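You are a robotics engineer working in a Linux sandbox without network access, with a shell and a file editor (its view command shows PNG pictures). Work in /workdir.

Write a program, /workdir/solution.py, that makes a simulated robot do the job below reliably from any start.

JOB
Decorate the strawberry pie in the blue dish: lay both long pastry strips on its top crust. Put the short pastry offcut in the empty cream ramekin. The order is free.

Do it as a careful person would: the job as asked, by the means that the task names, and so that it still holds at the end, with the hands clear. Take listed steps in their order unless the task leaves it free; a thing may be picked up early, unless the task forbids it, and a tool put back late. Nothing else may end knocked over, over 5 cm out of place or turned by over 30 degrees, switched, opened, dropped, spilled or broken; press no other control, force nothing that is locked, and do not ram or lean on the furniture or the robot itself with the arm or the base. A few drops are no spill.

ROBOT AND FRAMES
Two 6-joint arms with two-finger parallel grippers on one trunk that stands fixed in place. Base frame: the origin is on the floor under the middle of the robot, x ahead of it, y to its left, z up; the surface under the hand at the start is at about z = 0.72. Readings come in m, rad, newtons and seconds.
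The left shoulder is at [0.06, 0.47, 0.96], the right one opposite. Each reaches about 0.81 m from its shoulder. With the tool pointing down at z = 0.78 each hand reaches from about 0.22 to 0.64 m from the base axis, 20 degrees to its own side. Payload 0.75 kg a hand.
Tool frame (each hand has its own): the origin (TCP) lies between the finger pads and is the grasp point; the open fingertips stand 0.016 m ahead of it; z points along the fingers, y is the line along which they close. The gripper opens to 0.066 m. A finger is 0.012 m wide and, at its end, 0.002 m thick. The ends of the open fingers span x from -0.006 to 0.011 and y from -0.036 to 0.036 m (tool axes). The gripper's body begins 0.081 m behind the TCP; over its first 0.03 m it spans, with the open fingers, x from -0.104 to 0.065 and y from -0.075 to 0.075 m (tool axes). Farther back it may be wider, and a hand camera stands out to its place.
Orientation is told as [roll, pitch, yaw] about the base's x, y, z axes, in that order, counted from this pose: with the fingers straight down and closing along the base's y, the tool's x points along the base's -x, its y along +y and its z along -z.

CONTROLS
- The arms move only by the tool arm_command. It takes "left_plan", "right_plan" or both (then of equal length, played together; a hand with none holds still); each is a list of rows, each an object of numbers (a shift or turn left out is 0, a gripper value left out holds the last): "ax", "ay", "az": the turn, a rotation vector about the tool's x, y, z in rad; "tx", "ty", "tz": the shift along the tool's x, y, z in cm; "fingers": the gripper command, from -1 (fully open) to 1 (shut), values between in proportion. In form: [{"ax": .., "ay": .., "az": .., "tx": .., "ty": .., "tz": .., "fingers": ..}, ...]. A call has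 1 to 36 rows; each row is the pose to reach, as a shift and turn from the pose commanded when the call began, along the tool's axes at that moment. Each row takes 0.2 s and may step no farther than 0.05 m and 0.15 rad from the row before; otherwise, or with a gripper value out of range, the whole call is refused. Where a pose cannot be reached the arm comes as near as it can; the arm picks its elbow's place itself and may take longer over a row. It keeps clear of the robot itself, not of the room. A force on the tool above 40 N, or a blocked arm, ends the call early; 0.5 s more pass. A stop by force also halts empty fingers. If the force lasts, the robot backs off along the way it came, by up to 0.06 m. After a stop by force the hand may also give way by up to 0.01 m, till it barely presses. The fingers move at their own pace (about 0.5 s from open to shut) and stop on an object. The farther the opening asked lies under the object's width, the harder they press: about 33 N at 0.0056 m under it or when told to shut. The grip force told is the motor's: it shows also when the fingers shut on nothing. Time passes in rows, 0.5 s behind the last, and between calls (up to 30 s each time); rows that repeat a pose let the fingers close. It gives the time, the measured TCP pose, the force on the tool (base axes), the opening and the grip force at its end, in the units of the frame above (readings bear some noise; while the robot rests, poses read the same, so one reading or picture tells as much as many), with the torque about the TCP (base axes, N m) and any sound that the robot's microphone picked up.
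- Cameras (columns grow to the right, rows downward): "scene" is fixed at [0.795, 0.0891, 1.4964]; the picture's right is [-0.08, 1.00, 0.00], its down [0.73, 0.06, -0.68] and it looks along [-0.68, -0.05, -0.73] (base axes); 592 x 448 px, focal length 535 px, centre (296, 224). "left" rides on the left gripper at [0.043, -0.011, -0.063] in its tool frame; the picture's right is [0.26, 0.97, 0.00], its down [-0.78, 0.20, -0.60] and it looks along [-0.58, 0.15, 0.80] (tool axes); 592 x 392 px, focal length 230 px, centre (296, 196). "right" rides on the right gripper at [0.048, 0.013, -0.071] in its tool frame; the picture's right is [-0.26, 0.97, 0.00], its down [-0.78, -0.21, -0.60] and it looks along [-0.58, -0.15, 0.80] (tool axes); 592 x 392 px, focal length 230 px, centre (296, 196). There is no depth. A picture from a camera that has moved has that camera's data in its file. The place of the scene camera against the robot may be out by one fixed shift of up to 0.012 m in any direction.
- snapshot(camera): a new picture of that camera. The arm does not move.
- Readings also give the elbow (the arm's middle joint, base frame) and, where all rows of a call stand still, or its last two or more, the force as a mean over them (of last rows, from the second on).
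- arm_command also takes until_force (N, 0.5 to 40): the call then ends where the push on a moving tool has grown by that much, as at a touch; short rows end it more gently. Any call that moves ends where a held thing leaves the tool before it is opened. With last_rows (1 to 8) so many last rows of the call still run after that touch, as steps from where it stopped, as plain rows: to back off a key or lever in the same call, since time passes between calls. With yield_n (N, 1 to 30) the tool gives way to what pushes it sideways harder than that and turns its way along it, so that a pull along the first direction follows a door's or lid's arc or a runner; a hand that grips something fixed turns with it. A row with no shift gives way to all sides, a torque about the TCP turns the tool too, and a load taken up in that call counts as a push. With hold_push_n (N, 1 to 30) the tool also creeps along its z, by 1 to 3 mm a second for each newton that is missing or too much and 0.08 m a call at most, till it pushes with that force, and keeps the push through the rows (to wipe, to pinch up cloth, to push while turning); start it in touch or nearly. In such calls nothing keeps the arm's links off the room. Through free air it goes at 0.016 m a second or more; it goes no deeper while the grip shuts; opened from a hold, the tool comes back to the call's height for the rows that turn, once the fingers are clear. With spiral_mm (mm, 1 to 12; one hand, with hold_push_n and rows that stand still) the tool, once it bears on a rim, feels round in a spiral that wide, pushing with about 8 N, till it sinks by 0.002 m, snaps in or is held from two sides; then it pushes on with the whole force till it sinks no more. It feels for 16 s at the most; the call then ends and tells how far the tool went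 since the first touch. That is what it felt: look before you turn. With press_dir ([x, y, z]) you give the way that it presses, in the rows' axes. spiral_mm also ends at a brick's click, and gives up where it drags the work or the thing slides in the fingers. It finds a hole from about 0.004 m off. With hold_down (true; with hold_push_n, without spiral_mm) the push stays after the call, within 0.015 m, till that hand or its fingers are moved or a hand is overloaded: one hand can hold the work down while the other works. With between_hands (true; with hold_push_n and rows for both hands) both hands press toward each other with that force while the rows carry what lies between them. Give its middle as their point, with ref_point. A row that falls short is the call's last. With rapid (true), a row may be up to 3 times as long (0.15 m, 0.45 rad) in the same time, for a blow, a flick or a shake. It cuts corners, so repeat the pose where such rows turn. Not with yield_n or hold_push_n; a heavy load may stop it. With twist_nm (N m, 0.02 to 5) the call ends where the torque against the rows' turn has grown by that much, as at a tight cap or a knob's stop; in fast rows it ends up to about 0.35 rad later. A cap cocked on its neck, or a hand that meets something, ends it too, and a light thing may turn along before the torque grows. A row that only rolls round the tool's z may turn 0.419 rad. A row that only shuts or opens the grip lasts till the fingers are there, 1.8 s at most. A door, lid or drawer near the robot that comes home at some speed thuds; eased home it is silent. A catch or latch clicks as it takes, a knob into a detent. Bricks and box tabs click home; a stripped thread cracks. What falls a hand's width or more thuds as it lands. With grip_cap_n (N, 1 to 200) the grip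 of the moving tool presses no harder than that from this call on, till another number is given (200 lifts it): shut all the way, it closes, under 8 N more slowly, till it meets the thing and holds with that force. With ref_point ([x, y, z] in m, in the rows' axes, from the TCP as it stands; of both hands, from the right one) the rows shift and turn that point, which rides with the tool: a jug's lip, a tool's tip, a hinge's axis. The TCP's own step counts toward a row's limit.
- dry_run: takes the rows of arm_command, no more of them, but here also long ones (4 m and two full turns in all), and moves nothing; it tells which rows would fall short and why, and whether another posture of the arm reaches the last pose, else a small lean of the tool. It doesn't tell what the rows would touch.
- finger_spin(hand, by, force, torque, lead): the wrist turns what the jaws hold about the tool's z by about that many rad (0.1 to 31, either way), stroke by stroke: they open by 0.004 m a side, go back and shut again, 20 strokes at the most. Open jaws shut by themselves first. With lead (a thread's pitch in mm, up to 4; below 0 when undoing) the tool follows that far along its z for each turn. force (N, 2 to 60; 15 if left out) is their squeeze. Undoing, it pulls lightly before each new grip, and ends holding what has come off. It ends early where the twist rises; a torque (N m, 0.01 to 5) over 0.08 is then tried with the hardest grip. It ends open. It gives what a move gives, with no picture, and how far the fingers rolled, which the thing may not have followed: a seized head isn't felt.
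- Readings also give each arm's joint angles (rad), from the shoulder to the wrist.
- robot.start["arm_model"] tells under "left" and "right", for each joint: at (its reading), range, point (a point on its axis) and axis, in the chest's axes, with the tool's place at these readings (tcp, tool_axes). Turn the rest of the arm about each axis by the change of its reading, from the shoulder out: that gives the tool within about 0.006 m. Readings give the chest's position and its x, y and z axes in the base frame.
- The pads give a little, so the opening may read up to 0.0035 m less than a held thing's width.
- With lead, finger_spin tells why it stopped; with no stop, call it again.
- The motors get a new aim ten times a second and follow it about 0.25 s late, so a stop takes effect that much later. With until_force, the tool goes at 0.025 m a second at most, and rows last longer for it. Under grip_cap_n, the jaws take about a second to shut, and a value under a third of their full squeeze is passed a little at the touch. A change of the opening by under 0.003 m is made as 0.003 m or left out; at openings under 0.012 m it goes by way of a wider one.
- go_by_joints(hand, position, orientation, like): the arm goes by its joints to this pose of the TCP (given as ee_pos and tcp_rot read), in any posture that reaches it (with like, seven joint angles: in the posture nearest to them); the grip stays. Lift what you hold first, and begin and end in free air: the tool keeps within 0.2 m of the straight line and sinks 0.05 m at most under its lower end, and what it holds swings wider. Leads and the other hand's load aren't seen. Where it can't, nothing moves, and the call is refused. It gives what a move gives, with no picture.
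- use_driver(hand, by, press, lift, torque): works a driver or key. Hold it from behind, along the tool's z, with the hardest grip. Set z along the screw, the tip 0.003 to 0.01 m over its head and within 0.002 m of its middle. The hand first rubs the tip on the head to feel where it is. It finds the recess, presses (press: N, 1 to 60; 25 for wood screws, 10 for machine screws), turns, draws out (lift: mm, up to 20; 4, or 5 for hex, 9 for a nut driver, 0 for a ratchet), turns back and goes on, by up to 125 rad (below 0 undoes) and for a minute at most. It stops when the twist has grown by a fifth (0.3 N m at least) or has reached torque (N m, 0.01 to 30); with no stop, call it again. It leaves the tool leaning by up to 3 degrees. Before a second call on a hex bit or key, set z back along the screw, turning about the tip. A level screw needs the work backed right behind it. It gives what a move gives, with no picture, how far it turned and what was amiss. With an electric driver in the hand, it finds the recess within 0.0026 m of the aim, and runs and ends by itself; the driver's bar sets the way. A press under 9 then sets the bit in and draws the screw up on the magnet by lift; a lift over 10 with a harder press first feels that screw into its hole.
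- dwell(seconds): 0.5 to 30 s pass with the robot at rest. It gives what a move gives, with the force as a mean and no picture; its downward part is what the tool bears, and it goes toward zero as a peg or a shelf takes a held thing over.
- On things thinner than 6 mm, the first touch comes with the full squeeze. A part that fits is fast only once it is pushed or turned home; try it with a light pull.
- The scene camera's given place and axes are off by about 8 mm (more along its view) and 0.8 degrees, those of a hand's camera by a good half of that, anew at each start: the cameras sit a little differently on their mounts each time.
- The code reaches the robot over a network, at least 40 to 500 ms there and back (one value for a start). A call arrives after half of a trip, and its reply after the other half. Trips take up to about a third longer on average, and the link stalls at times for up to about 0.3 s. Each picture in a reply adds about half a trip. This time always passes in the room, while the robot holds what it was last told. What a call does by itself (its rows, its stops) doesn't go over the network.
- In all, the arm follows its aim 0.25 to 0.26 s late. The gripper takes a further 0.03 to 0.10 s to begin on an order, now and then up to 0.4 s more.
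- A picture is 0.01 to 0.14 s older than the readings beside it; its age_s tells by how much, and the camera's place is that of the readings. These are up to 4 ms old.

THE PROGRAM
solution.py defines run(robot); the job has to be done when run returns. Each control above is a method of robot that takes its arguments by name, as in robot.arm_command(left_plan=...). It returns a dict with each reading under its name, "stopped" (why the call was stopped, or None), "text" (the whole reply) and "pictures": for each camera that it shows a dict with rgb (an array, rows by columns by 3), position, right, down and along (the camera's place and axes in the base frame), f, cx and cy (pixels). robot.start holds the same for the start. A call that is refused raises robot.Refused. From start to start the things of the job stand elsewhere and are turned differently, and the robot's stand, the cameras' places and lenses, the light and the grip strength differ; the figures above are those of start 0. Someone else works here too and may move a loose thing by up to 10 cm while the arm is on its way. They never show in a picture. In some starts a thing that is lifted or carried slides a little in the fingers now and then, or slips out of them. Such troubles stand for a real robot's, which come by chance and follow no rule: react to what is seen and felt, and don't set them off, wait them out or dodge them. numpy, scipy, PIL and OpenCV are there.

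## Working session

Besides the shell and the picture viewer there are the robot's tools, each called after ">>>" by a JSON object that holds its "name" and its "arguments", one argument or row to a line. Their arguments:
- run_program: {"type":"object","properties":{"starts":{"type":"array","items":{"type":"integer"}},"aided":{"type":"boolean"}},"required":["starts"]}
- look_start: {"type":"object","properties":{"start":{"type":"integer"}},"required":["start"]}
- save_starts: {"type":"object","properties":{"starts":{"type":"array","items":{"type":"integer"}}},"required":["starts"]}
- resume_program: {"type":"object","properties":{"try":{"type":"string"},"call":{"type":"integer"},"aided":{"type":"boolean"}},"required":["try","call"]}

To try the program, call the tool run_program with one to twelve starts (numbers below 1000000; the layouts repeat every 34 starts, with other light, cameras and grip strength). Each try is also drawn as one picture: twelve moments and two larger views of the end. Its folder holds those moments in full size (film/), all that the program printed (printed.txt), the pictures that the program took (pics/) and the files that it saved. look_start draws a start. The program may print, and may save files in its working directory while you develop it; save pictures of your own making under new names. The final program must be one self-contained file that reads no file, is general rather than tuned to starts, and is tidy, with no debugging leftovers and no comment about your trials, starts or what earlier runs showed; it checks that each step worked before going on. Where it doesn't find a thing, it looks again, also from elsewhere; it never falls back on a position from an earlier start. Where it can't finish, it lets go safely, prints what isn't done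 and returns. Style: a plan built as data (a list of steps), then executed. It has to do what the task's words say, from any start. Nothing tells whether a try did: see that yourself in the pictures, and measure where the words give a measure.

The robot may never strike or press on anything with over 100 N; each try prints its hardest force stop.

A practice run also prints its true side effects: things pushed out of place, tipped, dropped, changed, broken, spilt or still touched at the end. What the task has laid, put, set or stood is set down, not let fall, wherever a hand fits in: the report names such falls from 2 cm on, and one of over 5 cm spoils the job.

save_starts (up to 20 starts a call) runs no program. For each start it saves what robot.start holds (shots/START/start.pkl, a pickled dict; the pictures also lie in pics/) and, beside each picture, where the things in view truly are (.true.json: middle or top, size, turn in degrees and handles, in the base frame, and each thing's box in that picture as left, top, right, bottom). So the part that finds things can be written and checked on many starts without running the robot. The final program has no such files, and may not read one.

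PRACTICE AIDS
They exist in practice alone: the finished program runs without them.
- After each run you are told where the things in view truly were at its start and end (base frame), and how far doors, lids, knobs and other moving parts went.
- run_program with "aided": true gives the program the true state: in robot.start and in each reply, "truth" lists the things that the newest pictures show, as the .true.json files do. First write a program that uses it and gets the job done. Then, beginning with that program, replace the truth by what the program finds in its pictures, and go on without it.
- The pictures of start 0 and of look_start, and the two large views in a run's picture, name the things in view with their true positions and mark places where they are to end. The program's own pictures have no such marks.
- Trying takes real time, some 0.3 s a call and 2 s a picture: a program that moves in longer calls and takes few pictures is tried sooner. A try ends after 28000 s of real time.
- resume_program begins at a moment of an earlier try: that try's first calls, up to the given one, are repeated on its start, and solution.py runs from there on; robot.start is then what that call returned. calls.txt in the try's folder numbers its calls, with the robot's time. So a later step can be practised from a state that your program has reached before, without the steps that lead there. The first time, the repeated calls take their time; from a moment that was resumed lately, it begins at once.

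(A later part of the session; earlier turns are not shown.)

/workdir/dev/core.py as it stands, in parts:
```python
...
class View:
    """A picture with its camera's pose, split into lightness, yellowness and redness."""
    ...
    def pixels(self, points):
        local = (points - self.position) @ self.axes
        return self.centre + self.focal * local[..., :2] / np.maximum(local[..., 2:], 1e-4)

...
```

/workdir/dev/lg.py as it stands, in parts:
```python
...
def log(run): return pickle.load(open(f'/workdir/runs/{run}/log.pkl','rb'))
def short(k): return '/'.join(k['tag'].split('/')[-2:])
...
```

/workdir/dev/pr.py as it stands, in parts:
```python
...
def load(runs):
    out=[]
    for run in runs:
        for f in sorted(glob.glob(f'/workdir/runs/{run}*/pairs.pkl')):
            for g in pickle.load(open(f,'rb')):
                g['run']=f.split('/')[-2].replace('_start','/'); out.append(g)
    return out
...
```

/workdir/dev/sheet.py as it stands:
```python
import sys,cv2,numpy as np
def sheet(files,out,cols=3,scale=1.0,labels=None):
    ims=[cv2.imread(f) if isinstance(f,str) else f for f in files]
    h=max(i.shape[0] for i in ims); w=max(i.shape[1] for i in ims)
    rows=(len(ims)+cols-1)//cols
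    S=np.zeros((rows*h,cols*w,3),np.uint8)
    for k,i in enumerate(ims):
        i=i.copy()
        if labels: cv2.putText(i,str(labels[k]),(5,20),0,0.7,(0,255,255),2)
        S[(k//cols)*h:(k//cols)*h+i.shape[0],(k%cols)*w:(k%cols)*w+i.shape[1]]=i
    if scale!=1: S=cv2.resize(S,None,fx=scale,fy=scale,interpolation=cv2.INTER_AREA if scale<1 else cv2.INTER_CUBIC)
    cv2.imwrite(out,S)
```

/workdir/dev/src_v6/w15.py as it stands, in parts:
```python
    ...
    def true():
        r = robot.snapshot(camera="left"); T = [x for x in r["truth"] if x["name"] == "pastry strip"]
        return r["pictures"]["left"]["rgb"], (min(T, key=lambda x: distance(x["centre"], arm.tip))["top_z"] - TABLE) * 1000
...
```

```bash
cd /workdir; cat dev/src/c_job.py
```

```text
# ---------------------------------------------------------------------------------------- steps

GOALS = {"offcut": RAMEKIN, "strip": PIE}
WANTED = {"offcut": 1, "strip": 2}
DELIVERY = ("pinch", "carry_to_goal", "lay_in_goal")
ROUNDS, MOST_SETBACKS = 16, 6
SCENE_ERROR = 0.04
# Where the left hand looks for what the scene camera does not show; the right hand mirrors it.
LOOKOUTS = np.array([[0.28, 0.14, TABLE + 0.2], [0.28, 0.42, TABLE + 0.2], [0.45, 0.2, TABLE + 0.2]])
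HOVER_HEIGHTS = (0.11, 0.04)
APPROACH_OPENING, LEAST_OPENING = 0.026, 0.005
PINCH_OFFSET = 0.005  # from a strip's middle
UNLOAD = 0.005
SQUEEZE = 0.25  # of the pastry's width; a harder pinch frays it and makes it cling
LEAST_SQUEEZE = 0.0028
# A leaning hand pinches with the fingers' corners: (lean, further share of the width to squeeze).
LEANING_SQUEEZE = np.array([[0.0, 0.0], [0.15, 0.1], [0.4, 0.1], [0.55, 0.27]])
SQUEEZE_IN_DENT = 0.0023
LANES = (0.03, -0.03, 0.0, 0.06, -0.06)  # beside the middle of the pie, one for each strip set down
WIPE_FORCES = (2.5, 3, 4, 4, 5, 5, 5, 5)  # newtons; soft food dents under more
WIPE_TURN = 2.7  # from one wipe's direction to the next
# A hanging strip is drawn out flat as it comes down. Each waypoint is (distance from its place,
# height), and grows by LAYING_GROWTH times the pinch's offset from the strip's middle.
LAYING_PATH = np.array([[0.010, 0.041], [-0.001, 0.025], [0.0, 0.016]])
LAYING_GROWTH = np.array([[2.0, 1.45], [1.1, 0.55], [0.0, 0.0]])
UPRIGHT = Stance(0.0, 0.0)


@dataclass(frozen=True)
class Step:
    """One entry of the plan: a method of Job, the hand, and the piece as it lies or is to lie."""
    action: str
    hand: str
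    piece: Piece


@dataclass(frozen=True)
class Load:
    """What a hand holds: the piece and the scene as they were, the pinch's offset from its middle, and its lean."""
    piece: Piece
    scene: View
    offset: float
    lean: float


def laying_path(xy, floor, stance, offset):
    """Return the waypoints that lay a strip with its middle at a place, the longer end first."""
    back, height = (LAYING_PATH + abs(offset) * LAYING_GROWTH).T
    return np.column_stack([xy + np.outer(offset - np.sign(offset) * back, direction(stance.heading)), floor + height])


def given_benefit(piece):
    """Return a piece as near to a shoulder as the scene camera's error allows."""
    hand = min(SHOULDERS, key=lambda hand: distance(piece.xy, SHOULDERS[hand][:2]))
    return replace(piece, xy=piece.xy - SCENE_ERROR * direction(bearing(hand, piece.xy)))


def pastry_at_fingers(arm):
    """Tell if pastry shows at the finger ends.

    In a pinch it is known by its colour. Open fingers are moved between two pictures instead:
    even a thread that clings moves with them, while the background stays.
    """
    opening = arm.opening
    if opening < APPROACH_OPENING - 0.003:
        view = arm.look(level=False)
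        signs, least = view.yellow > arm.load.piece.yellow - 0.08, 80
    else:
        arm.set_opening(opening + 0.012)
        other = arm.look(level=False)
        arm.set_opening(opening)
        view = arm.look(level=False)
        signs, least = change_between(view, other) > 0.1, 20
    return read_pixels(signs.astype(float), beyond_fingers(view, arm.tcp, arm.axes, arm.opening)).sum() > least


def count_near(xy, places, radius):
    return int(sum(distance(np.reshape(places, (-1, 2)), xy) < radius))


class Job:
    def __init__(self, robot):
        self.robot = robot
        self.arms = {hand: Arm(robot, hand) for hand in SHOULDERS}
        self.scene = View(robot.start["pictures"]["scene"])
        self.vessels = {}
        self.loose = []
        self.bare_table = np.empty((0, 2))
        self.known_ground = np.empty((0, 2))  # where pastry or bare table has been seen
        self.trouble_spots = []  # where a piece lay when a step with it failed
        self.laid = dict.fromkeys(WANTED, 0)
        self.lanes = list(LANES)
        self.lane_heading = None

    # ---- surveying

    def look_at_scene(self):
        self.scene = View(self.robot.snapshot(camera="scene")["pictures"]["scene"])
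        return self.scene

    def take_in(self, view, area, least_score):
        """Add to the map what a view shows within an area and the map still lacks."""
        for vessel in {PIE, RAMEKIN} - set(self.vessels):
            xy = find_vessel(view, vessel, area, least_score)
            if xy is not None:
                self.vessels[vessel] = xy
        taken = [(xy, vessel.radius + 0.01) for vessel, xy in self.vessels.items()]
        taken += [(piece.xy, 0.055) for piece in self.loose]
        self.loose += [piece for piece in find_pieces(view, area, 0.001)
                       if (piece.clear or view is self.scene and count_near(piece.xy, self.known_ground, 0.05))
                       and all(distance(piece.xy, xy) > radius for xy, radius in taken)]

    def map_is_complete(self):
        missing = sum(WANTED.values()) - sum(self.laid.values())
        return missing == 0 or len(self.vessels) == 2 and len(self.loose) >= missing

    def survey(self):
        """Map the vessels and the loose pastry; the hands look about if something is missing."""
        for arm in self.arms.values():
            arm.travel(arm.home, UPRIGHT, opening=FULL_OPENING)
        strips = [piece.xy for piece in self.loose if piece.kind == "strip"]
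        self.vessels, self.loose = {}, []
        self.take_in(self.look_at_scene(), WORK_AREA, 0.45)
        for lookout in LOOKOUTS:
            for hand, arm in self.arms.items():
                if not self.map_is_complete():
                    self.clear_way_for(hand)
                    arm.travel(lookout * np.sign(SHOULDERS[hand]), UPRIGHT)
                    self.take_in(arm.look(), around(arm.tip[:2] + [0.1, 0], 0.24), 0.6)
        self.name_pieces(strips)
        if self.loose:
            self.bare_table = find_bare_table(self.scene, self.loose[0].xy, 0.004)
            self.known_ground = np.vstack([self.known_ground, self.bare_table, *(piece.xy for piece in self.loose)])

    def name_pieces(self, known_strips):
        """Tell the offcut from the strips, and take back the count of any piece that lies loose."""
        likeliest = sorted(self.loose, key=lambda piece: (piece.clear, piece.area))[-sum(WANTED.values()):]
        self.loose = sorted(likeliest, key=lambda piece: (count_near(piece.xy, known_strips, 0.035) > 0, piece.area))
        if self.loose:
            signs = (self.loose[0].small, not self.laid["offcut"], len(self.loose) > WANTED["strip"] - self.laid["strip"])
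            kinds = ["offcut"] * int(sum(signs) >= 2) + ["strip"] * WANTED["strip"]
            self.loose = [replace(piece, kind=kind) for piece, kind in zip(self.loose, kinds)]
        for kind, wanted in WANTED.items():
            self.laid[kind] = min(self.laid[kind], wanted - sum(piece.kind == kind for piece in self.loose))

    # ---- planning

    def plan(self):
        """Return the steps for all loose pieces; those that have to be passed on or gave trouble come last."""
        routes = [self.route(piece) or self.route(given_benefit(piece))
                  for piece in sorted(self.loose, key=self.setbacks_with) if self.setbacks_with(piece) < MOST_SETBACKS]
        return [step for steps in sorted(routes, key=len) for step in steps]

    def setbacks_with(self, piece):
        return count_near(piece.xy, self.trouble_spots, 0.06)

    def route(self, piece):
        """Return the easiest steps that take a piece to its goal, or none if there is no way."""
        goal = GOALS[piece.kind]
        if goal not in self.vessels:
            return []
        taking = {hand: gripping_stance(hand, piece, self.vessels).strain for hand in self.arms}
        laying = {hand: best_stance(hand, at_height(self.vessels[goal], goal.floor), self.vessels).strain
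                  for hand in self.arms}
        hand = min(self.arms, key=lambda hand: taking[hand] + laying[hand])
        if np.isfinite(taking[hand] + laying[hand]):
            return [Step(action, hand, piece) for action in DELIVERY]
        giver, taker = min(taking, key=taking.get), min(laying, key=laying.get)
        passed = self.passing_place(piece, giver, taker) if np.isfinite(taking[giver] + laying[taker]) else None
        if passed is None:
            return []
        return [Step("pinch", giver, piece), Step("carry_across", giver, passed), Step("lay_on_table", giver, passed),
                *(Step(action, taker, passed) for action in DELIVERY)]

    def passing_place(self, piece, giver, taker):
        """Find how to lay a piece on the bare table so that both hands reach it, above all the taker."""
        reaches = {hand: distance(self.bare_table, shoulder[:2]) for hand, shoulder in SHOULDERS.items()}
        spots = self.bare_table[np.argsort(np.maximum(reaches[giver] - 0.09, reaches[taker]))[:180:9]]
        options = [replace(piece, xy=xy, angle=angle) for xy in spots for angle in HEADINGS[:len(HEADINGS) // 2]]
        lean = gripping_stance(giver, piece, self.vessels).lean
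        costs = [0.2 * self.laying_stance(giver, option, lean).strain + gripping_stance(taker, option, self.vessels).strain
                 for option in options]
        return options[np.argmin(costs)] if np.isfinite(costs).any() else None

    def laying_stance(self, hand, piece, lean):
        """Choose the stance for laying a piece on the table; with the lean of its pinch it lands flat."""
        tip, headings = at_height(piece.xy, TABLE), [piece.angle, piece.angle + np.pi]
        stance = best_stance(hand, tip, self.vessels, headings, leans=[lean])
        if np.isfinite(stance.strain):
            return stance
        stance = best_stance(hand, tip, self.vessels, headings)
        return replace(stance, strain=stance.strain + 50)

    # ---- acting

    def execute(self, step):
        try:
            self.clear_way_for(step.hand)
            getattr(self, step.action)(self.arms[step.hand], step.piece)
        except Setback:
            self.trouble_spots.append(step.piece.xy)
            raise

    def clear_way_for(self, hand):
        for other, arm in self.arms.items():
            if other != hand and distance(arm.tip, PARKING[other]) > 0.03:
                arm.travel(PARKING[other], UPRIGHT)

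    def put_back_loads(self):
        """Lay whatever the hands still hold back on the table; tell if they are empty then."""
        for arm in 2 * list(self.arms.values()):
            try:
                if arm.load:
                    self.put_back(arm, arm.load.piece)
            except (Setback, self.robot.Refused) as setback:
                print(f"Setback: {setback}.")
        return not any(arm.load for arm in self.arms.values())

    def put_back(self, arm, piece):
        arm.travel(at_height(piece.xy, BARE_TABLE.hover), gripping_stance(arm.hand, piece, self.vessels))
        if not self.is_empty(arm, piece.xy, BARE_TABLE):
            self.lay_on_table(arm, piece)

    # ---- taking a piece

    def see_piece(self, view, piece, within):
        """Find a piece again: one of its size within that distance, or else any right at its place."""
        def unlike(other):
            return other.small != (piece.kind == "offcut")

        found = [other for other in find_pieces(view, around(piece.xy, within + 0.06), 0.0007)
                 if distance(other.xy, piece.xy) < (min(within, 0.035) if unlike(other) or not other.clear else within)]
        best = min(found, key=lambda other: distance(other.xy, piece.xy) + 0.1 * unlike(other), default=None)
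        return best and replace(best, kind=piece.kind)

    def hover_over_piece(self, arm, piece):
        """Come down over a piece by stages, finding it anew each time; return it and the last view."""
        stage = 0
        for _ in range(7):
            stance = gripping_stance(arm.hand, piece, self.vessels)
            if not np.isfinite(stance.strain):
                raise Setback(f"the {piece.kind} is out of the {arm.hand} hand's reach")
            height = HOVER_HEIGHTS[stage]
            tip = at_height(piece.xy - (height * np.tan(stance.lean) + 0.01) * direction(stance.heading), TABLE + height)
            if stage == 0 or abs(stance.heading - arm.stance.heading) > 0.6:
                arm.travel(tip, stance, opening=APPROACH_OPENING)
            else:
                arm.move(tip, stance, 0.006)
            view = arm.look()
            if stage == 0 and RAMEKIN in self.vessels:
                self.see_vessel(view, RAMEKIN, least_score=0.6)  # the gripper's body has to stay clear of it
            seen = self.see_piece(view, piece, 0.145)
            if seen is None and stage == 0:
                break
            steady = seen is not None and distance(seen.xy, piece.xy) < (0.025 if stage else 0.06)
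            piece = seen or piece
            if steady and stage:
                return piece, view
            stage = int(steady)
        raise Setback(f"the {piece.kind} is not where it was")

    def pinch(self, arm, piece):
        """Pinch a piece across its width: tighter with a leaning hand or after a miss, and anew if it is loose."""
        misses = self.setbacks_with(piece)
        piece, offset, width = self.straddle(arm, piece)
        slant = abs(arm.stance.lean - LEVEL_LEAN)
        tighter = width * np.interp(slant, *LEANING_SQUEEZE.T)
        scene = self.look_at_scene()
        opening = width - max(SQUEEZE * width, LEAST_SQUEEZE) - tighter - 0.0012 * misses
        for tries_left in reversed(range(3 if slant < STEEP_LEAN else 1)):
            if arm.squeeze(max(opening, LEAST_OPENING)) or opening < LEAST_OPENING or not tries_left:
                break
            arm.set_opening(APPROACH_OPENING)
            dent = width_at(arm.look(level=False), arm.tip[:2], arm.stance.heading)
            opening = np.clip(dent - SQUEEZE_IN_DENT - tighter, opening - 0.005, opening - 0.001)
        arm.load = Load(piece, scene, offset, arm.stance.lean)

    def straddle(self, arm, piece):
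        """Stand the fingers on the table on both sides of a piece.

        Returns the piece as last seen, how far ahead of its middle they stand, and its width there.
        """
        piece, view = self.hover_over_piece(arm, piece)
        ahead = direction(arm.stance.heading)
        offset, spot = 0.0, piece.xy
        if piece.kind == "strip":
            # Just off the middle, so that one end hangs lower, and away from the gap under it.
            offsets = spread(0.016, 0.001)
            gap = offsets[room_from_gaps(view, piece.xy + offsets[:, None] * ahead).argmin()]
            offset = -np.copysign(PINCH_OFFSET, gap)
            spot = piece.xy + (offset + 0.005 * np.sin(arm.stance.lean)) * ahead
        arm.move(at_height(spot, TABLE + 0.016), within=0.005, pace=0.015)
        close_up = self.see_piece(arm.look(level=False), piece, 0.02) or piece
        spot, width = close_up.section(spot, arm.stance.heading)
        if not arm.lower(spot, TABLE - 0.012) or arm.tip[2] > TABLE + 0.012:
            raise Setback("the fingers did not come to rest on the table")
        arm.command(UNLOAD * UP)  # only takes the weight off the fingers, as the joints are soft
        return piece, offset, width

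    # ---- carrying it

    def carry_to_goal(self, arm, piece):
        vessel = GOALS[piece.kind]
        xy, stance = self.place_in(arm, vessel)
        if arm.load.offset:
            tip = laying_path(xy, vessel.floor, stance, arm.load.offset)[0]
        else:
            tip = at_height(xy, vessel.hover)
        self.carry(arm, tip, stance, vessel)

    def carry_across(self, arm, piece):
        self.carry(arm, at_height(piece.xy, BARE_TABLE.hover), self.laying_stance(arm.hand, piece, arm.load.lean), BARE_TABLE)

    def carry(self, arm, tip, stance, vessel):
        """Carry the load to a place over a vessel, and see that it has come along."""
        piece = arm.load.piece
        arm.swing(tip, stance)
        left_behind = any(distance(other.xy, piece.xy) < 0.06
                          for other in find_pieces(self.look_at_scene(), around(piece.xy, 0.12), 0.001))
        if left_behind and self.is_empty(arm, tip[:2], vessel):
            raise Setback(f"the {piece.kind} did not come up")

    def is_empty(self, arm, xy, vessel):
        """Check, low over a place in a vessel, that nothing hangs from the fingers."""
        upright, over = arm.stance, at_height(xy, vessel.glance)
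        stance = glancing_stance(arm.hand, over, self.vessels, upright.heading, self.bare_table)
        arm.move(over, pace=0.015)
        arm.move(over + at_height((0.008 + 0.36 * vessel.radius) * direction(stance.heading), 0.0), stance, 0.006, 0.02)
        if not pastry_at_fingers(arm):
            arm.load = None
        arm.move(over, upright, pace=0.025)
        return arm.load is None

    # ---- laying it down

    def see_vessel(self, view, vessel, least_score=0.45):
        """Find a vessel again near its last place; tell if it was there."""
        xy = find_vessel(view, vessel, around(self.vessels[vessel], 0.14), least_score)
        if xy is not None:
            self.vessels[vessel] = xy
        return xy is not None

    def line_up(self, arm, vessel):
        """Close in by sight on the place in a vessel that the next piece gets, with the stance for it."""
        for _ in range(10):
            low = arm.tip[2] < vessel.rim + 0.025
            from_hand = self.see_vessel(arm.look(level=vessel is RAMEKIN and not low), vessel)
            if not from_hand and not self.see_vessel(self.look_at_scene(), vessel) and arm.tip[2] > TRAVEL_HEIGHT - 0.015:
                raise Setback(f"the {vessel.name} is not where it was")
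            xy, stance = self.place_in(arm, vessel)
            off = distance(xy, arm.tip[:2])
            if not from_hand:
                arm.travel(at_height(xy, TRAVEL_HEIGHT), stance)
            elif off > 0.06:
                arm.travel(at_height(xy, vessel.hover), stance)
            elif vessel is PIE or low and off < 0.01:
                return xy, stance
            else:
                arm.move(at_height(xy, vessel.rim + 0.014), stance, 0.006, 0.025)
        raise Setback(f"the {arm.hand} hand did not get over the {vessel.name}")

    def place_in(self, arm, vessel):
        """Return the place and the stance for the next piece; the strips lie side by side."""
        xy, headings = self.vessels[vessel], HEADINGS
        if vessel is PIE:
            if self.lane_heading is None:
                self.lane_heading = self.easiest_stance(arm, at_height(xy, vessel.floor), headings).heading
            xy = xy + self.lanes[0] * direction(self.lane_heading + np.pi / 2)
            headings = self.lane_heading + np.array([0, np.pi])
        return xy, self.easiest_stance(arm, at_height(xy, vessel.floor), headings)

    def easiest_stance(self, arm, tip, headings):
        stance = best_stance(arm.hand, tip, self.vessels, headings, (wrap(headings - arm.stance.heading) / 1.5) ** 2)
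        if not np.isfinite(stance.strain):
            raise Setback(f"the {arm.hand} hand does not reach {np.round(tip, 2)}")
        return stance

    def lay_in_goal(self, arm, piece):
        """Set the load down in its goal, and see that it lies there."""
        vessel, before = GOALS[piece.kind], arm.load.scene
        xy, stance = self.line_up(arm, vessel)
        if vessel is PIE:
            self.lanes.append(self.lanes.pop(0))
        self.set_down(arm, xy, stance, vessel)
        if vessel is PIE:
            arm.travel(PARKING[arm.hand], UPRIGHT)
            arrived = shows_on_pie(before, self.look_at_scene(), xy)
        else:
            xy, _ = self.line_up(arm, vessel)
            arrived = shows_in_ramekin(arm.look(level=False), xy)
        if not arrived:
            raise Setback(f"the {piece.kind} does not show at the {vessel.name}")
        self.laid[piece.kind] += 1

    def lay_on_table(self, arm, piece):
        """Lay the load on the middle of a slat, as near as can be to how the piece is to lie."""
        if distance(arm.tip[:2], piece.xy) > 0.05 or arm.tip[2] < BARE_TABLE.hover - 0.02:
            arm.travel(at_height(piece.xy, BARE_TABLE.hover), self.laying_stance(arm.hand, piece, arm.load.lean))
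        places = cells_of(around(piece.xy, 0.028), 0.002).reshape(-1, 2)
        xy = places[(room_from_gaps(arm.look(), places) - 0.2 * distance(places, piece.xy)).argmax()]
        self.set_down(arm, xy, self.laying_stance(arm.hand, replace(piece, xy=xy), arm.load.lean), BARE_TABLE)

    def set_down(self, arm, xy, stance, vessel):
        """Lower the load till it lies on a vessel's floor or on the table, and let go of it."""
        floor, offset = vessel.floor, arm.load.offset
        spot = xy + offset * direction(stance.heading)
        if offset:
            first, *others = laying_path(xy, floor, stance, offset)
            arm.move(first, stance, 0.006, 0.02)
            for waypoint in others:
                arm.command(waypoint - arm.tip, pace=0.006)
        elif vessel is BARE_TABLE:
            arm.move(at_height(spot, floor + 0.03), stance, 0.006, 0.02)
        self.lower_into(arm, spot, vessel)
        arm.set_opening(vessel.release)
        self.work_free(arm, spot, vessel)

    def lower_into(self, arm, xy, vessel):
        arm.lower(xy, vessel.floor + 0.006 + 0.005 * abs(np.sin(arm.stance.lean)))
        if arm.tip[2] > vessel.floor + 0.025:
            raise Setback("the fingers were held up on their way down")

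    def work_free(self, arm, xy, vessel):
        """Draw the open fingers away; pastry that clings to them is wiped off where it is to stay."""
        for count, force in enumerate((None, *WIPE_FORCES)):
            if force:
                xy = self.line_up(arm, vessel)[0] if vessel is RAMEKIN else xy
                self.lower_into(arm, xy, vessel)
                arm.wipe(vessel.play * direction(arm.stance.heading + count * WIPE_TURN), force, vessel.floor - 0.008)
            arm.move(at_height(xy, max(vessel.floor + 0.035, vessel.rim + 0.012)), within=0.006, pace=0.01)
            arm.sway(vessel.play)
            if self.is_empty(arm, xy, vessel):
                return
        raise Setback(f"the {arm.load.piece.kind} clings to the fingers")

    def report(self):
        for kind, wanted in WANTED.items():
            if self.laid[kind] < wanted:
                print(f"Not done: {wanted - self.laid[kind]} of {wanted} {kind}(s) not seen to lie at the {GOALS[kind].name}.")


def run(robot):
    job = Job(robot)
    for rounds_left in reversed(range(ROUNDS + 1)):
        try:
            job.survey()
            plan = job.plan() if rounds_left else []
            if not plan:
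                break
            for step in plan:
                job.execute(step)
        except (Setback, robot.Refused) as setback:
            print(f"Setback: {setback}.")
            if not job.put_back_loads():
                break
    job.report()
```

```bash
cd /workdir; ls; ls runs 2>/dev/null | tail -15; cat dev/bench.sh dev/build.sh; cat dev/src/probe.py; cat dev/ed.py; cat dev/lg.py
```

```text
dev
pics
runs
shots
solution.py
start0
065_start33
065_start36
065_start38
065_start40
065_start42
065_start47
065_start51
066_start38
066_start42
066_start44
066_start47
066_start51
066_start52
066_start74
066_start76
#!/bin/bash
cd /workdir/dev/src; cat a_see.py b_arm.py c_job.py $(for f in "$@"; do echo $f.py; done) z_dev.py > /workdir/solution.py; python3 -m py_compile /workdir/solution.py; rm -rf /workdir/__pycache__; date
#!/bin/bash
cd /workdir/dev/src
cat a_see.py b_arm.py c_job.py > ../core.py
if [ "$1" = final ]; then cp ../core.py /workdir/solution.py; else cat ../core.py z_dev.py > /workdir/solution.py; fi
python3 -m py_compile /workdir/solution.py && wc -l /workdir/solution.py; rm -rf /workdir/__pycache__


# ---- development probes
def _state(arm, r=None):
    r = r or arm.robot.snapshot(camera=arm.hand)
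    T = [t for t in r.get("truth", []) if t["name"] in ("pastry strip", "pastry offcut")]
    if not T: return "?"
    t = max(T, key=lambda t: t["top_z"] - 0.3 * max(distance(t["centre"][:2], arm.tip[:2]) - 0.03, 0)); c = np.array(t["corners"])
    d = distance(t["centre"][:2], arm.tip[:2])
    if d > 0.11: return "gone"
    held = t["top_z"] > arm.tip[2] - 0.012
    return ("H" if held else "f") + f"{distance(c[:, None], c).max()*1000:.0f}" + ("" if held or t["centre"][2] < 0.76 else f"^{t['top_z']*1000-775:.0f}")
def _wrap(cls, name, after=None, before=None):
    f = getattr(cls, name)
    def g(*a, **k):
        if before: before(*a)
        r = f(*a, **k)
        if after: after(r, *a)
        return r
    g.__name__ = name; setattr(cls, name, g)
_say = lambda *a: print(*a, end=" ")
_AIDED = lambda arm: "truth" in arm.robot.start
def _before(job, arm, p):
    if "vary" in globals(): vary(job, arm, p)
_wrap(Job, "straddle", lambda r, job, arm, p: _say(f"{p.kind[0]}{p.xy[0]*100:.0f}{arm.hand[0].upper()}" + (f" l{np.degrees(arm.stance.lean):.0f}" if abs(arm.stance.lean - 0.03) > 0.03 else "") + (f" @{r[1]*1000:.0f}" if abs(r[1]) > 0.006 else "") + f" {r[2]*1000:.1f}"), _before)
_wrap(Arm, "squeeze", lambda r, arm, w: _say(f">{w*1000:.1f}" + ("" if r else "!")))
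_wrap(Job, "set_down", before=lambda job, arm, xy, st, v: _say(">" + v.name[0], _state(arm) if _AIDED(arm) else ""))
_wrap(Job, "lay_in_goal", lambda r, job, arm, p: print("ok"))
_wrap(Arm, "wipe", lambda r, arm, *a: _say("w"))
_checks = []
_paf = pastry_at_fingers
def pastry_at_fingers(arm):
    n = len(arm.robot.log); s = _paf(arm); R = [r for name, k, r in arm.robot.log[n:] if name == "snapshot"]
    st = _state(arm, R[-1]) if _AIDED(arm) else ""
    view = arm.look(R[-1]["pictures"][arm.hand], level=False)
    zone = beyond_fingers(view, arm.tcp, arm.axes, arm.opening); hit = s
    s = read_pixels((change_between(view, View(R[0]["pictures"][arm.hand])) > 0.1 if len(R) > 1 else view.yellow > arm.load.piece.yellow - 0.08).astype(float), zone).sum()
    _checks.append(dict(rgbs=[r["pictures"][arm.hand]["rgb"] for r in R], zone=beyond_fingers(view, arm.tcp, arm.axes, arm.opening), state=st, score=s, ref=arm.load.piece.yellow))
    _pickle.dump(_checks, open("checks.pkl", "wb")); _say(f"{st}:{s:.0f}")
    return hit
def sub(path, old, new):
    s=open(path).read(); assert s.count(old)==1,(path,old[:60],s.count(old)); open(path,'w').write(s.replace(old,new))
def between(path, a, b, new):
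    s=open(path).read(); i=s.index(a); j=s.index(b,i) if b else len(s); open(path,'w').write(s[:i]+new+s[j:])
A,B,C='/workdir/dev/src/a_see.py','/workdir/dev/src/b_arm.py','/workdir/dev/src/c_job.py'
import sys,pickle,cv2,numpy as np
sys.path.insert(0,'/workdir/dev')
from sheet import sheet
np.set_printoptions(precision=4,suppress=True,linewidth=190)
def log(run): return pickle.load(open(f'/workdir/runs/{run}/log.pkl','rb'))
def short(k): return '/'.join(k['tag'].split('/')[-2:])
def pics(run,a=0,b=10000): return [(i,short(k),list(r['pictures'].values())[0]) for i,(n,k,r) in enumerate(log(run)) if n=='snapshot' and a<=i<=b]
if __name__=='__main__':
    run,mode=sys.argv[1:3]; a,b=(int(sys.argv[3]),int(sys.argv[4])) if len(sys.argv)>3 else (0,10000)
    if mode in('pics','crop'):
        P=pics(run,a,b); f=(lambda im:im) if mode=='pics' else (lambda im:im[0:260,166:426])
        sheet([f(p['rgb'])[...,::-1] for i,t,p in P],'/workdir/dev/view/a.png',4 if mode=='pics' else 7,0.7 if mode=='pics' else 1,[f'{i} {t.split("/")[-1]}' for i,t,p in P])
    else:
        for i,(n,k,r) in enumerate(log(run)):
            if not(a<=i<=b) or i==0: continue
            if n=='snapshot':
                if mode in('truth','all'):
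                    for t in r.get('truth',[]):
                        if 'corners' in t and 'pastry' in t['name']:
                            c=np.array(t['corners']); print(i,short(k),t['name'][7:],t['centre'],'top',t['top_z'],'sides',np.round(np.linalg.norm(c-np.roll(c,1,0),axis=1)*1000)[:2])
                elif mode=='calls': print(i,'snap')
            elif mode in('calls','all'):
                h='left' if 'left_plan' in k else 'right'; row=k[h+'_plan'][-1]
                print(i,short(k),h[0],len(k[h+'_plan']),np.round([row.get(a,0)*10 for a in ('tx','ty','tz')],1),'t',r['time'],r[h+'_ee_pos'],'F',r[h+'_wrist_force'],r[h+'_gripper_width'],r['stopped'] or '')
```

```bash
cd /workdir; for s in 38 52 47 51 74; do echo "== $s"; cat runs/066_start$s/printed.txt | cut -c1-1500; done; ls runs/066_start51; cat dev/src/z_dev.py
```

```text
== 38
s65L l24 16.8 >10.9! >8.2 >p H43 H101:81 w f53^6:0 ok
s58L l16 13.4 >8.7 >p H32 f45^15:0 ok
o67L l42 14.4 >6.9! >t H34 H32:291 w f37:0 o43R l16 18.9 >12.3 >r H53 f35:18 ok
calls 256 real 874
== 52
s65L l22 16.8 >10.9 >p H33 f43^13:0 ok
s58L l16 13.7 >8.9! >5.0! >p H43 f54^16:3 ok
o68L l44 14.0 >6.7! gone:0 Setback: the offcut did not come up.
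o68L l42 12.1 >5.8 >t H44 f26:0 o44R l20 9.6 >5.0 gone:0 Setback: the offcut did not come up.
o42R l20 9.1 >5.0   STOP 312 ['is_empty', 'move', 'play'] stopped in row 4 (right hand): the force on the tool passed its limit at 40 N (the readings are from after the stop); the commanded pose is now the measured one
Setback: the right hand ran into something.
f28:0 o41R l20 14.1 >5.5 >r H29 gone:0 ok
calls 411 real 1152
== 47
s65L l24 17.4 >11.3 >p H40 H109:11 ok
s58L l16 13.4 >8.7 gone:0 Setback: the strip did not come up.
s57L l16 15.0 >8.5! >5.0! >p H49 f68^9:0 ok
o67L l42 14.3 >6.9! gone:0 Setback: the offcut did not come up.
o68L l44 11.5 >5.5 >t H44 f43:86 w f43:2 o47R l18 9.5 >5.0 >r H44   STOP 314 ['is_empty', 'move', 'play'] stopped in row 2 (right hand): the force on the tool passed its limit at 40 N (the readings are from after the stop); the commanded pose is now the measured one
Setback: the right hand ran into something.
gone:0 Not done: 1 of 1 offcut(s) not seen to lie at the ramekin.
calls 352 real 1052
== 51
s65L l24 16.9 >11.0 >p H44 f61^8:0 ok
s58L l16 13.1 >8.5 >p H32 f46^16:2 ok
o68L l42 14.3 >6.9 gone:0 Setback: the offcut did not come up.
o68L l42 13.1 >6.3! gone:291 >t gone gone:0 Setback: the offcut is not where it was.
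Not done: 1 of 1 offcut(s) not seen to lie at the ramekin.
calls 219 real 568
== 74
s64L l22 16.8 >10.9! >9.9 gone:0 Setback: the strip did not come up.
s57L l16 13.2 >8.6! >6.8 >p H29 gone:0 ok
s64L l22 16.0 >9.2 >p H50 f47^18:0 ok
o66L l42 13.9 >6.7 >t H45 f25:0 o45R l18 11.6 >7.5 gone:0 Setback: the offcut did not come up.
numpy/_core/fromnumeric.py:3860: RuntimeWarning: Mean of empty slice.
  return _methods._mean(a, axis=axis, dtype=dtype,
numpy/_core/_methods.py:144: RuntimeWarning: invalid value encountered in divide
  ret = ret.dtype.type(ret / rcount)
Not done: 1 of 1 offcut(s) not seen to lie at the ramekin.
calls 247 real 722
calls.txt
checks.pkl
film
film.png
log.pkl
pics
printed.txt
solution.py


# ---- development recorder
import pickle as _pickle, time as _time, traceback as _tb
np.set_printoptions(precision=4, suppress=True)
class _Rec:
    def __init__(s, r): s.r = r; s.start = r.start; s.Refused = r.Refused; s.log = [("start", None, r.start)]
    def __getattr__(s, n):
        def f(**k):
            r = getattr(s.r, n)(**k)
            tag = "/".join(fr.name for fr in _tb.extract_stack()[:-1] if fr.name not in ("<module>", "run", "execute", "f", "command", "look"))
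            s.log.append((n, dict(k, tag=tag), r))
            if r.get("stopped") and "left the tool" not in r["stopped"]: print("  STOP", len(s.log) - 1, tag.split("/")[-3:], r["stopped"])
            return r
        return f
_run = run
def run(robot):
    rec = _Rec(robot); t = _time.time()
    try: _run(rec)
    finally:
        print("calls", len(rec.log), "real", round(_time.time() - t)); _pickle.dump(rec.log, open("log.pkl", "wb"))
```

View /workdir/shots/4/pics/000_scene.png

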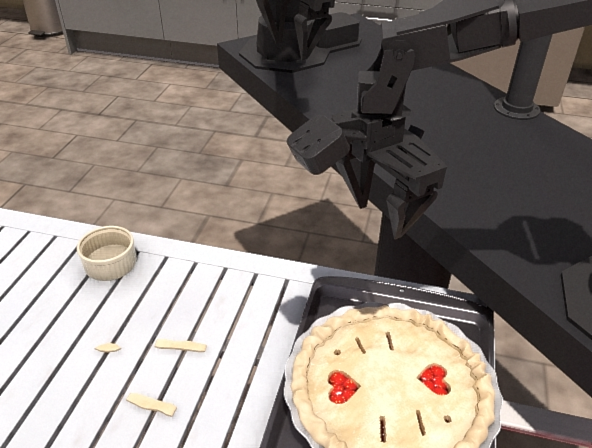

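```bash
cd /workdir; python3 - <<'E'
import json,glob,numpy as np
for s in (4,6,13,17,18,38,40,47,51,52,10,8):
    f=glob.glob(f'shots/{s}/pics/000_scene.true.json') or glob.glob(f'shots/{s}/*scene*.true.json')
    if not f: print(s,'none'); continue
    T=json.load(open(f[0])); T=T if isinstance(T,list) else T.get('things',T)
    out=[]
    for t in T:
        if any(k in t['name'] for k in('pastry','ramekin','pie')):
            c=np.array(t.get('centre',t.get('middle',t.get('top'))))
            out.append(f"{t['name'][-7:]}({c[0]:.3f},{c[1]:.3f}) L{np.hypot(c[0]-.06,c[1]-.47):.2f} R{np.hypot(c[0]-.06,c[1]+.47):.2f}"+(f" a{t.get('turn',t.get('yaw',''))}" if 'pastry' in t['name'] else ''))
    print(s,' '.join(out))
print(T[0])
E
```

```text
4  offcut(0.671,0.077) L0.73 R0.82 a ramekin(0.615,-0.098) L0.79 R0.67 y strip(0.581,0.125) L0.62 R0.79 a rry pie(0.378,0.360) L0.34 R0.89 y strip(0.646,0.201) L0.64 R0.89 a ie dish(0.380,0.358) L0.34 R0.89
6  offcut(0.671,0.077) L0.73 R0.82 a ramekin(0.684,-0.159) L0.89 R0.70 y strip(0.581,0.125) L0.62 R0.79 a rry pie(0.378,0.360) L0.34 R0.89 y strip(0.646,0.201) L0.64 R0.89 a ie dish(0.380,0.358) L0.34 R0.89
13  offcut(0.671,0.077) L0.73 R0.82 a ramekin(0.647,-0.142) L0.85 R0.67 y strip(0.581,0.126) L0.62 R0.79 a rry pie(0.378,0.360) L0.34 R0.89 y strip(0.646,0.201) L0.64 R0.89 a ie dish(0.380,0.358) L0.34 R0.89
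17  offcut(0.671,0.077) L0.73 R0.82 a ramekin(0.570,-0.103) L0.77 R0.63 y strip(0.581,0.125) L0.62 R0.79 a rry pie(0.378,0.360) L0.34 R0.89 y strip(0.646,0.201) L0.64 R0.89 a ie dish(0.380,0.358) L0.34 R0.89
18  offcut(0.671,0.077) L0.73 R0.82 a ramekin(0.624,-0.102) L0.80 R0.67 y strip(0.581,0.125) L0.62 R0.79 a rry pie(0.378,0.360) L0.34 R0.89 y strip(0.646,0.201) L0.64 R0.89 a ie dish(0.380,0.358) L0.34 R0.89
38 none
40  offcut(0.671,0.077) L0.73 R0.82 a ramekin(0.684,-0.159) L0.89 R0.70 y strip(0.581,0.125) L0.62 R0.79 a rry pie(0.378,0.360) L0.34 R0.89 y strip(0.646,0.201) L0.64 R0.89 a ie dish(0.380,0.358) L0.34 R0.89
47  offcut(0.671,0.077) L0.73 R0.82 a ramekin(0.647,-0.142) L0.85 R0.67 y strip(0.581,0.126) L0.62 R0.79 a rry pie(0.378,0.360) L0.34 R0.89 y strip(0.646,0.201) L0.64 R0.89 a ie dish(0.380,0.358) L0.34 R0.89
51  offcut(0.671,0.077) L0.73 R0.82 a ramekin(0.570,-0.103) L0.77 R0.63 y strip(0.581,0.125) L0.62 R0.79 a rry pie(0.378,0.360) L0.34 R0.89 y strip(0.646,0.201) L0.64 R0.89 a ie dish(0.380,0.358) L0.34 R0.89
52  offcut(0.671,0.077) L0.73 R0.82 a ramekin(0.624,-0.102) L0.80 R0.67 y strip(0.581,0.125) L0.62 R0.79 a rry pie(0.378,0.360) L0.34 R0.89 y strip(0.646,0.201) L0.64 R0.89 a ie dish(0.380,0.358) L0.34 R0.89
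10  offcut(0.742,0.007) L0.82 R0.83 a ramekin(0.723,-0.198) L0.94 R0.72 y strip(0.651,0.055) L0.72 R0.79 a rry pie(0.449,0.289) L0.43 R0.85 y strip(0.717,0.130) L0.74 R0.89 a ie dish(0.451,0.287) L0.43 R0.85
8  offcut(0.289,-0.388) L0.89 R0.24 a ramekin(0.242,-0.154) L0.65 R0.36 y strip(0.337,-0.298) L0.82 R0.33 a rry pie(0.572,-0.096) L0.76 R0.63 y strip(0.413,-0.364) L0.91 R0.37 a ie dish(0.570,-0.098) L0.76 R0.63
{'name': 'pastry offcut', 'centre': [0.289, -0.388, 0.722], 'corners': [[0.28, -0.404, 0.722], [0.299, -0.377, 0.721], [0.298, -0.373, 0.721], [0.28, -0.404, 0.722]], 'top_z': 0.724, 'box': [280, 238, 290, 250]}
```

```bash
cd /workdir; dev/build.sh >/dev/null; python3 - <<'E'
import sys; sys.path.insert(0,'dev')
from lg import *
for run,a in (('066_start51',150),('066_start74',185)):
    L=log(run)
    print(run)
    for i,(n,k,r) in enumerate(L):
        if n=='snapshot' and i>=a:
            T=[t for t in r.get('truth',[]) if 'offcut' in t['name']]
            print(i,short(k),k['camera'],T and (T[0]['centre'],T[0]['top_z']))
E
```

```text
066_start51
153 pinch/look_at_scene scene ([0.67, 0.075, 0.722], 0.724)
160 carry/look_at_scene scene ([0.63, 0.083, 0.724], 0.73)
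163 pastry_at_fingers/pastry_at_fingers left ([0.63, 0.083, 0.724], 0.73)
165 _run_code/lay_on_table left ([0.63, 0.083, 0.724], 0.73)
166 <lambda>/_state left ([0.63, 0.083, 0.724], 0.73)
181 pastry_at_fingers/pastry_at_fingers left ([0.63, 0.083, 0.724], 0.73)
183 pastry_at_fingers/pastry_at_fingers left ([0.63, 0.083, 0.724], 0.73)
191 straddle/hover_over_piece right ([0.63, 0.083, 0.724], 0.73)
196 survey/look_at_scene scene ([0.63, 0.083, 0.724], 0.73)
199 _run_code/survey left ([0.63, 0.083, 0.724], 0.73)
202 _run_code/survey right ([0.63, 0.083, 0.724], 0.73)
205 _run_code/survey left ([0.63, 0.083, 0.724], 0.73)
209 _run_code/survey right ([0.63, 0.083, 0.724], 0.73)
214 _run_code/survey left ([0.63, 0.083, 0.724], 0.73)
218 _run_code/survey right ([0.63, 0.083, 0.724], 0.73)
066_start74
187 pastry_at_fingers/pastry_at_fingers left ([0.447, 0.006, 0.725], 0.736)
189 pastry_at_fingers/pastry_at_fingers left ([0.447, 0.006, 0.725], 0.736)
199 straddle/hover_over_piece right ([0.447, 0.006, 0.725], 0.736)
204 straddle/hover_over_piece right ([0.447, 0.006, 0.725], 0.736)
206 g/straddle right ([0.447, 0.006, 0.725], 0.735)
212 pinch/look_at_scene scene ([0.447, 0.006, 0.725], 0.735)
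219 carry/look_at_scene scene ([0.451, -0.02, 0.726], 0.735)
222 pastry_at_fingers/pastry_at_fingers right ([0.451, -0.02, 0.726], 0.735)
228 survey/look_at_scene scene ([0.451, -0.02, 0.726], 0.735)
231 _run_code/survey left ([0.451, -0.02, 0.726], 0.735)
234 _run_code/survey right ([0.451, -0.02, 0.726], 0.735)
237 _run_code/survey left ([0.451, -0.02, 0.726], 0.735)
241 _run_code/survey right ([0.451, -0.02, 0.726], 0.735)
246 _run_code/survey left ([0.451, -0.02, 0.726], 0.735)
```

```bash
cd /workdir; python3 - <<'E'
import sys; sys.path.insert(0,'dev')
from lg import *
from core import *
ims=[];tags=[]
for run,idx in (('066_start51',(153,160,196,199,202,214)),('066_start74',(199,204,206,212,219,228,231,234))):
    L=log(run)
    for i in idx:
        n,k,r=L[i]; p=list(r['pictures'].values())[0]; v=View(p)
        T=[t for t in r.get('truth',[]) if 'offcut' in t['name']][0]
        u,w=v.pixels(np.array(T['centre'])).astype(int)
        h=30 if k['camera']=='scene' else 60
        im=cv2.copyMakeBorder(p['rgb'],200,200,200,200,cv2.BORDER_CONSTANT)[w+200-h:w+200+h,u+200-h:u+200+h]
        ims.append(cv2.resize(im,(240,240),interpolation=cv2.INTER_CUBIC)[...,::-1]); tags.append(f"{run[-2:]} {i} {k['camera']}")
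sheet(ims,'dev/view/a.png',7,1,tags)
E
```

```text
(no output)
```

View /workdir/dev/view/a.png

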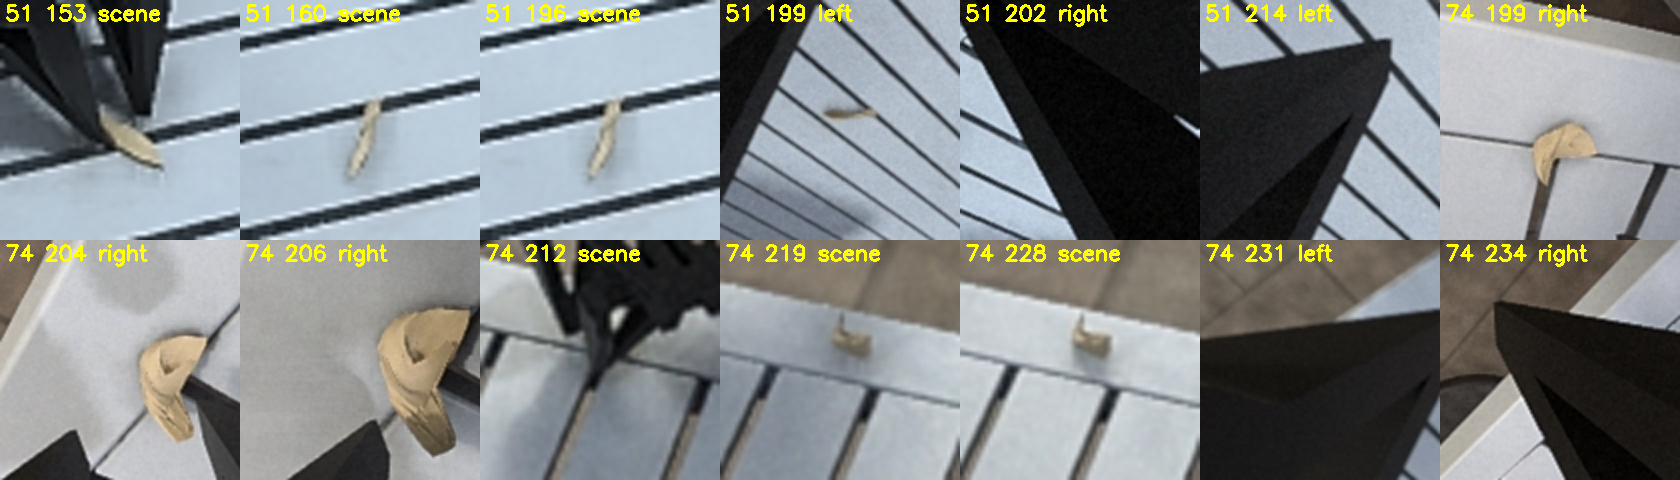

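```bash
cd /workdir; cat dev/pose.py; python3 dev/pose.py 066_start47 306 320 j; python3 dev/pose.py 066_start52 305 314 j
```

```text
import sys; sys.path.insert(0,'/workdir/dev')
from lg import *
import core
run,a,b=sys.argv[1],int(sys.argv[2]),int(sys.argv[3])
for i,(n,k,r) in enumerate(log(run)):
    if a<=i<=b and n=='arm_command':
        h='left' if 'left_plan' in k else 'right'; A=core.Rotation.from_euler('xyz',r[h+'_tcp_rot']).as_matrix()@core.POINTING_DOWN; p=np.array(r[h+'_ee_pos']); row=k[h+'_plan'][-1]
        note=[l for l in r['text'].split('\n') if 'short' in l or 'reach' in l]
        print(i,k['tag'].split('/')[-2],len(k[h+'_plan']),np.round([row.get(a,0)*10 for a in ('tx','ty','tz')]).astype(int),np.round((p+A@core.TIP)*1000).astype(int),'h%.2f l%.2f'%(core.wrap(np.arctan2(A[1,1],A[0,1])-np.pi/2),np.arccos(-A[2,2])),'R%.0f'%(1000*core.distance(p+A@core.WRIST,core.SHOULDERS[h])),np.round(r[h+'_wrist_force']).astype(int),np.round(r[h+'_joint angles'],2)[[0,1,3,4,5,6]] if len(sys.argv)>4 else '',note[0][:100] if note else '')
306 lower 1 [2 0 1] [ 658 -142  737] h0.53 l0.53 R577 [-6 -3  7] [ 0.48  1.13  0.81  0.12  0.67 -0.1 ] 
307 lower 1 [1 0 2] [ 658 -142  737] h0.53 l0.53 R577 [-9 -4 10] [ 0.48  1.13  0.81  0.12  0.67 -0.1 ] 
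308 set_opening 2 [0 0 0] [ 660 -140  739] h0.53 l0.54 R579 [9 6 9] [ 0.48  1.13  0.8   0.12  0.68 -0.1 ] 
309 move 4 [-16   2 -33] [ 649 -148  739] h0.52 l0.48 R577 [ 26  14 -10] [ 0.48  1.12  0.82  0.1   0.74 -0.09] 
310 move 4 [-25   3 -28] [ 655 -145  770] h0.53 l0.50 R578 [ 0  1 -8] [ 0.48  1.07  0.81  0.11  0.77 -0.09] 
311 move 1 [-6  1 -3] [ 658 -142  780] h0.53 l0.52 R578 [12  5 -6] [ 0.48  1.06  0.8   0.11  0.76 -0.09] 
312 sway 21 [-2  0 -4] [ 660 -140  791] h0.53 l0.54 R579 [10  5 -5] [ 0.48  1.05  0.8   0.1   0.77 -0.09] 
313 move 8 [-11   9   6] [ 668 -117  817] h1.24 l0.88 R592 [-23  -6   5] [ 0.34  1.17  0.62  0.87  0.94 -1.28] 
314 move 2 [19  1 11] [ 669 -117  815] h1.25 l0.87 R594 [20  7 -1] [ 0.34  1.19  0.59  0.85  0.96 -1.27] 
315 move 2 [ -3   2 -51] [ 656 -152  836] h1.24 l0.85 R577 [28 10 -7] [ 0.29  1.03  0.81  0.87  0.97 -1.32] 
316 move 9 [-65 224  68] [474   0 874] h1.11 l0.37 R568 [-19 -20  -2] [ 0.8   0.82  0.91  0.16  1.08 -0.36] 
317 move 3 [29 -1 79] [472   3 793] h1.12 l0.34 R565 [-8 -8  4] [ 0.8   0.95  0.93  0.19  0.96 -0.39] 
318 move 2 [ 6 -2 16] [474   4 777] h1.12 l0.36 R565 [2 2 5] [ 0.8   0.97  0.93  0.2   0.92 -0.4 ] 
319 move 8 [-9  9  9] [466  25 770] h1.77 l0.85 R561 [-20 -15   7] [ 0.65  1.07  0.96  0.98  0.97 -1.63] 
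320 set_opening 2 [0 0 0] [467  25 771] h1.77 l0.85 R562 [-20 -14   6] [ 0.65  1.07  0.96  0.98  0.97 -1.63] 
305 squeeze 1 [0 0 0] [422  47 724] h1.66 l0.28 R584 [4 4 6] [ 0.91  1.16  0.74  0.19  1.02 -0.83] 
306 squeeze 1 [0 0 0] [422  47 724] h1.66 l0.28 R584 [3 3 6] [ 0.91  1.16  0.74  0.19  1.02 -0.83] 
307 squeeze 1 [0 0 0] [421  47 723] h1.66 l0.28 R584 [-7 -8  6] [ 0.91  1.16  0.74  0.19  1.03 -0.84] 
308 squeeze 1 [0 0 0] [421  47 723] h1.66 l0.28 R584 [-4 -7  6] [ 0.91  1.16  0.74  0.19  1.03 -0.84] 
309 squeeze 1 [0 0 0] [421  47 723] h1.66 l0.28 R584 [-4 -7  5] [ 0.91  1.16  0.74  0.19  1.03 -0.84] 
310 swing 12 [ 140 -204 -116] [ 633 -100  796] h0.70 l0.42 R597 [-30 -19   2] [ 0.57  1.15  0.54  0.03  1.03 -0.14] 
312 move 5 [-19   0  14] [635 -98 767] h0.81 l0.50 R587 [-24 -16   0] [ 0.54  1.13  0.69  0.15  0.84 -0.34] 
313 move 5 [  38  -24 -112] [ 590 -168  836] h1.03 l0.73 R491 [19  8 -6] [ 0.38  0.68  1.45  0.83  0.55 -1.27] 
314 move 10 [-91 252  52] [428  42 868] h1.56 l0.29 R587 [-20 -25  -3] [ 0.91  0.93  0.7   0.13  1.25 -0.69] 
```

```bash
cd /workdir; cat dev/pin.py | head -40; grep -ho "o6[0-9]L l4[0-9] [^ ]* \(>[0-9.!]* \)*[^ ]* [^ ]*" runs/06*/printed.txt runs/05[5-9]*/printed.txt | sort -k4 | head -80
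```

```text
import sys,glob,os; sys.path.insert(0,'/workdir/dev')
from lg import *
from core import *
def pinches(run):
    L=log(run); out=[]
    for i,(n,k,r) in enumerate(L):
        if n=='arm_command' and k['tag'].split('/')[-2]=='swing':
            h='left' if 'left_plan' in k else 'right'; j=i-1
            while L[j][0]!='arm_command': j-=1
            q=L[j][2]; A=Rotation.from_euler('xyz',q[h+'_tcp_rot']).as_matrix()@POINTING_DOWN; tip=np.array(q[h+'_ee_pos'])+A@TIP
            s=j
            while not(L[s][0]=='snapshot' and L[s][1]['tag'].endswith('pinch/look_at_scene')): s-=1
            T=[t for t in L[s][2].get('truth',[]) if t['name'] in('pastry strip','pastry offcut')]
            t=min(T,key=lambda t:distance(t['centre'],tip)) if T else None
            cmd=[(1-L[m][1][h+'_plan'][0]['fingers'])*33 for m in range(s,i) if L[m][0]=='arm_command' and 'squeeze' in L[m][1]['tag'] and 'fingers' in L[m][1][h+'_plan'][0]]
            after=[u for u in L[i+1][2].get('truth',[]) if t and u['name']==t['name'] and u['centre'][2]<0.73 and distance(u['centre'],t['centre'])<0.07]
            low=[m for m in range(s-14,s) if L[m][0]=='arm_command' and 'lower' in L[m][1]['tag']]
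            out.append(dict(run=run,i=i,s=s,h=h,tip=tip,A=A,t=t,cmd=cmd,open=q[h+'_gripper_width'],gf=q[h+'_grasp_force'],missed=bool(after),after=after,R=distance(np.array(q[h+'_ee_pos'])+A@WRIST,SHOULDERS[h]),zlow=(np.array(L[low[-1]][2][h+'_ee_pos'])+A@TIP)[2],Fz=q[h+'_wrist_force'][2],Flow=L[low[-1]][2][h+'_wrist_force'][2]))
    return out
if __name__=='__main__':
  for pat in sys.argv[1:]:
    for d in sorted(glob.glob('/workdir/runs/'+pat)):
        for p in pinches(os.path.basename(d)):
            t=p['t']; off=(np.array(t['centre'])-p['tip'])@p['A'] if t else np.zeros(3)
            print(p['run'][1:].replace('start',''),p['i'],p['h'][0],t and t['name'][7],'MISS' if p['missed'] else 'ok  ','R%.0f'%(p['R']*1000),'lean %.0f side %.1f'%(np.degrees(np.arcsin(p['A'][2,0])),np.degrees(np.arcsin(p['A'][2,1]))),'z %.1f>%.1f'%((p['zlow']-TABLE)*1000,(p['tip'][2]-TABLE)*1000),'F %.0f>%.0f'%(p['Flow'],p['Fz']),np.round(p['cmd'],1),'%.1f'%(p['open']*1000),'off',np.round(off[:2]*1000))
o68L l44 11.5 >5.5 >t H44
o68L l42 12.1 >5.8 >t H44
o67L l40 12.9 >6.2 f46:-20 Setback:
o68L l42 13.1 >6.3! gone:291 >t
o67L l46 13.9 >6.7 >t H35
o66L l42 13.9 >6.7 >t H45
o68L l44 14.0 >6.7! gone:0 Setback:
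o67L l42 14.2 >6.8 >t H39
o67L l42 14.3 >6.8 f41:-19 Setback:
o66L l46 14.2 >6.8! >t H37
o68L l42 14.3 >6.9 gone:0 Setback:
o67L l42 14.4 >6.9! >t H34
o67L l42 14.3 >6.9! gone:0 Setback:
o65L l42 14.5 >7.0 >t H67
o67L l42 12.0 >7.5 >t H117
o67L l42 12.3 >7.8 gone:5n Setback:
o65L l42 13.0 >8.3 >t H22
o67L l42 13.4 >8.5 gone:5n Setback:
o67L l44 13.9 >8.9! >7.2 gone:4n Setback:
o65L l42 14.7 >9.5 gone:12n Setback:
```

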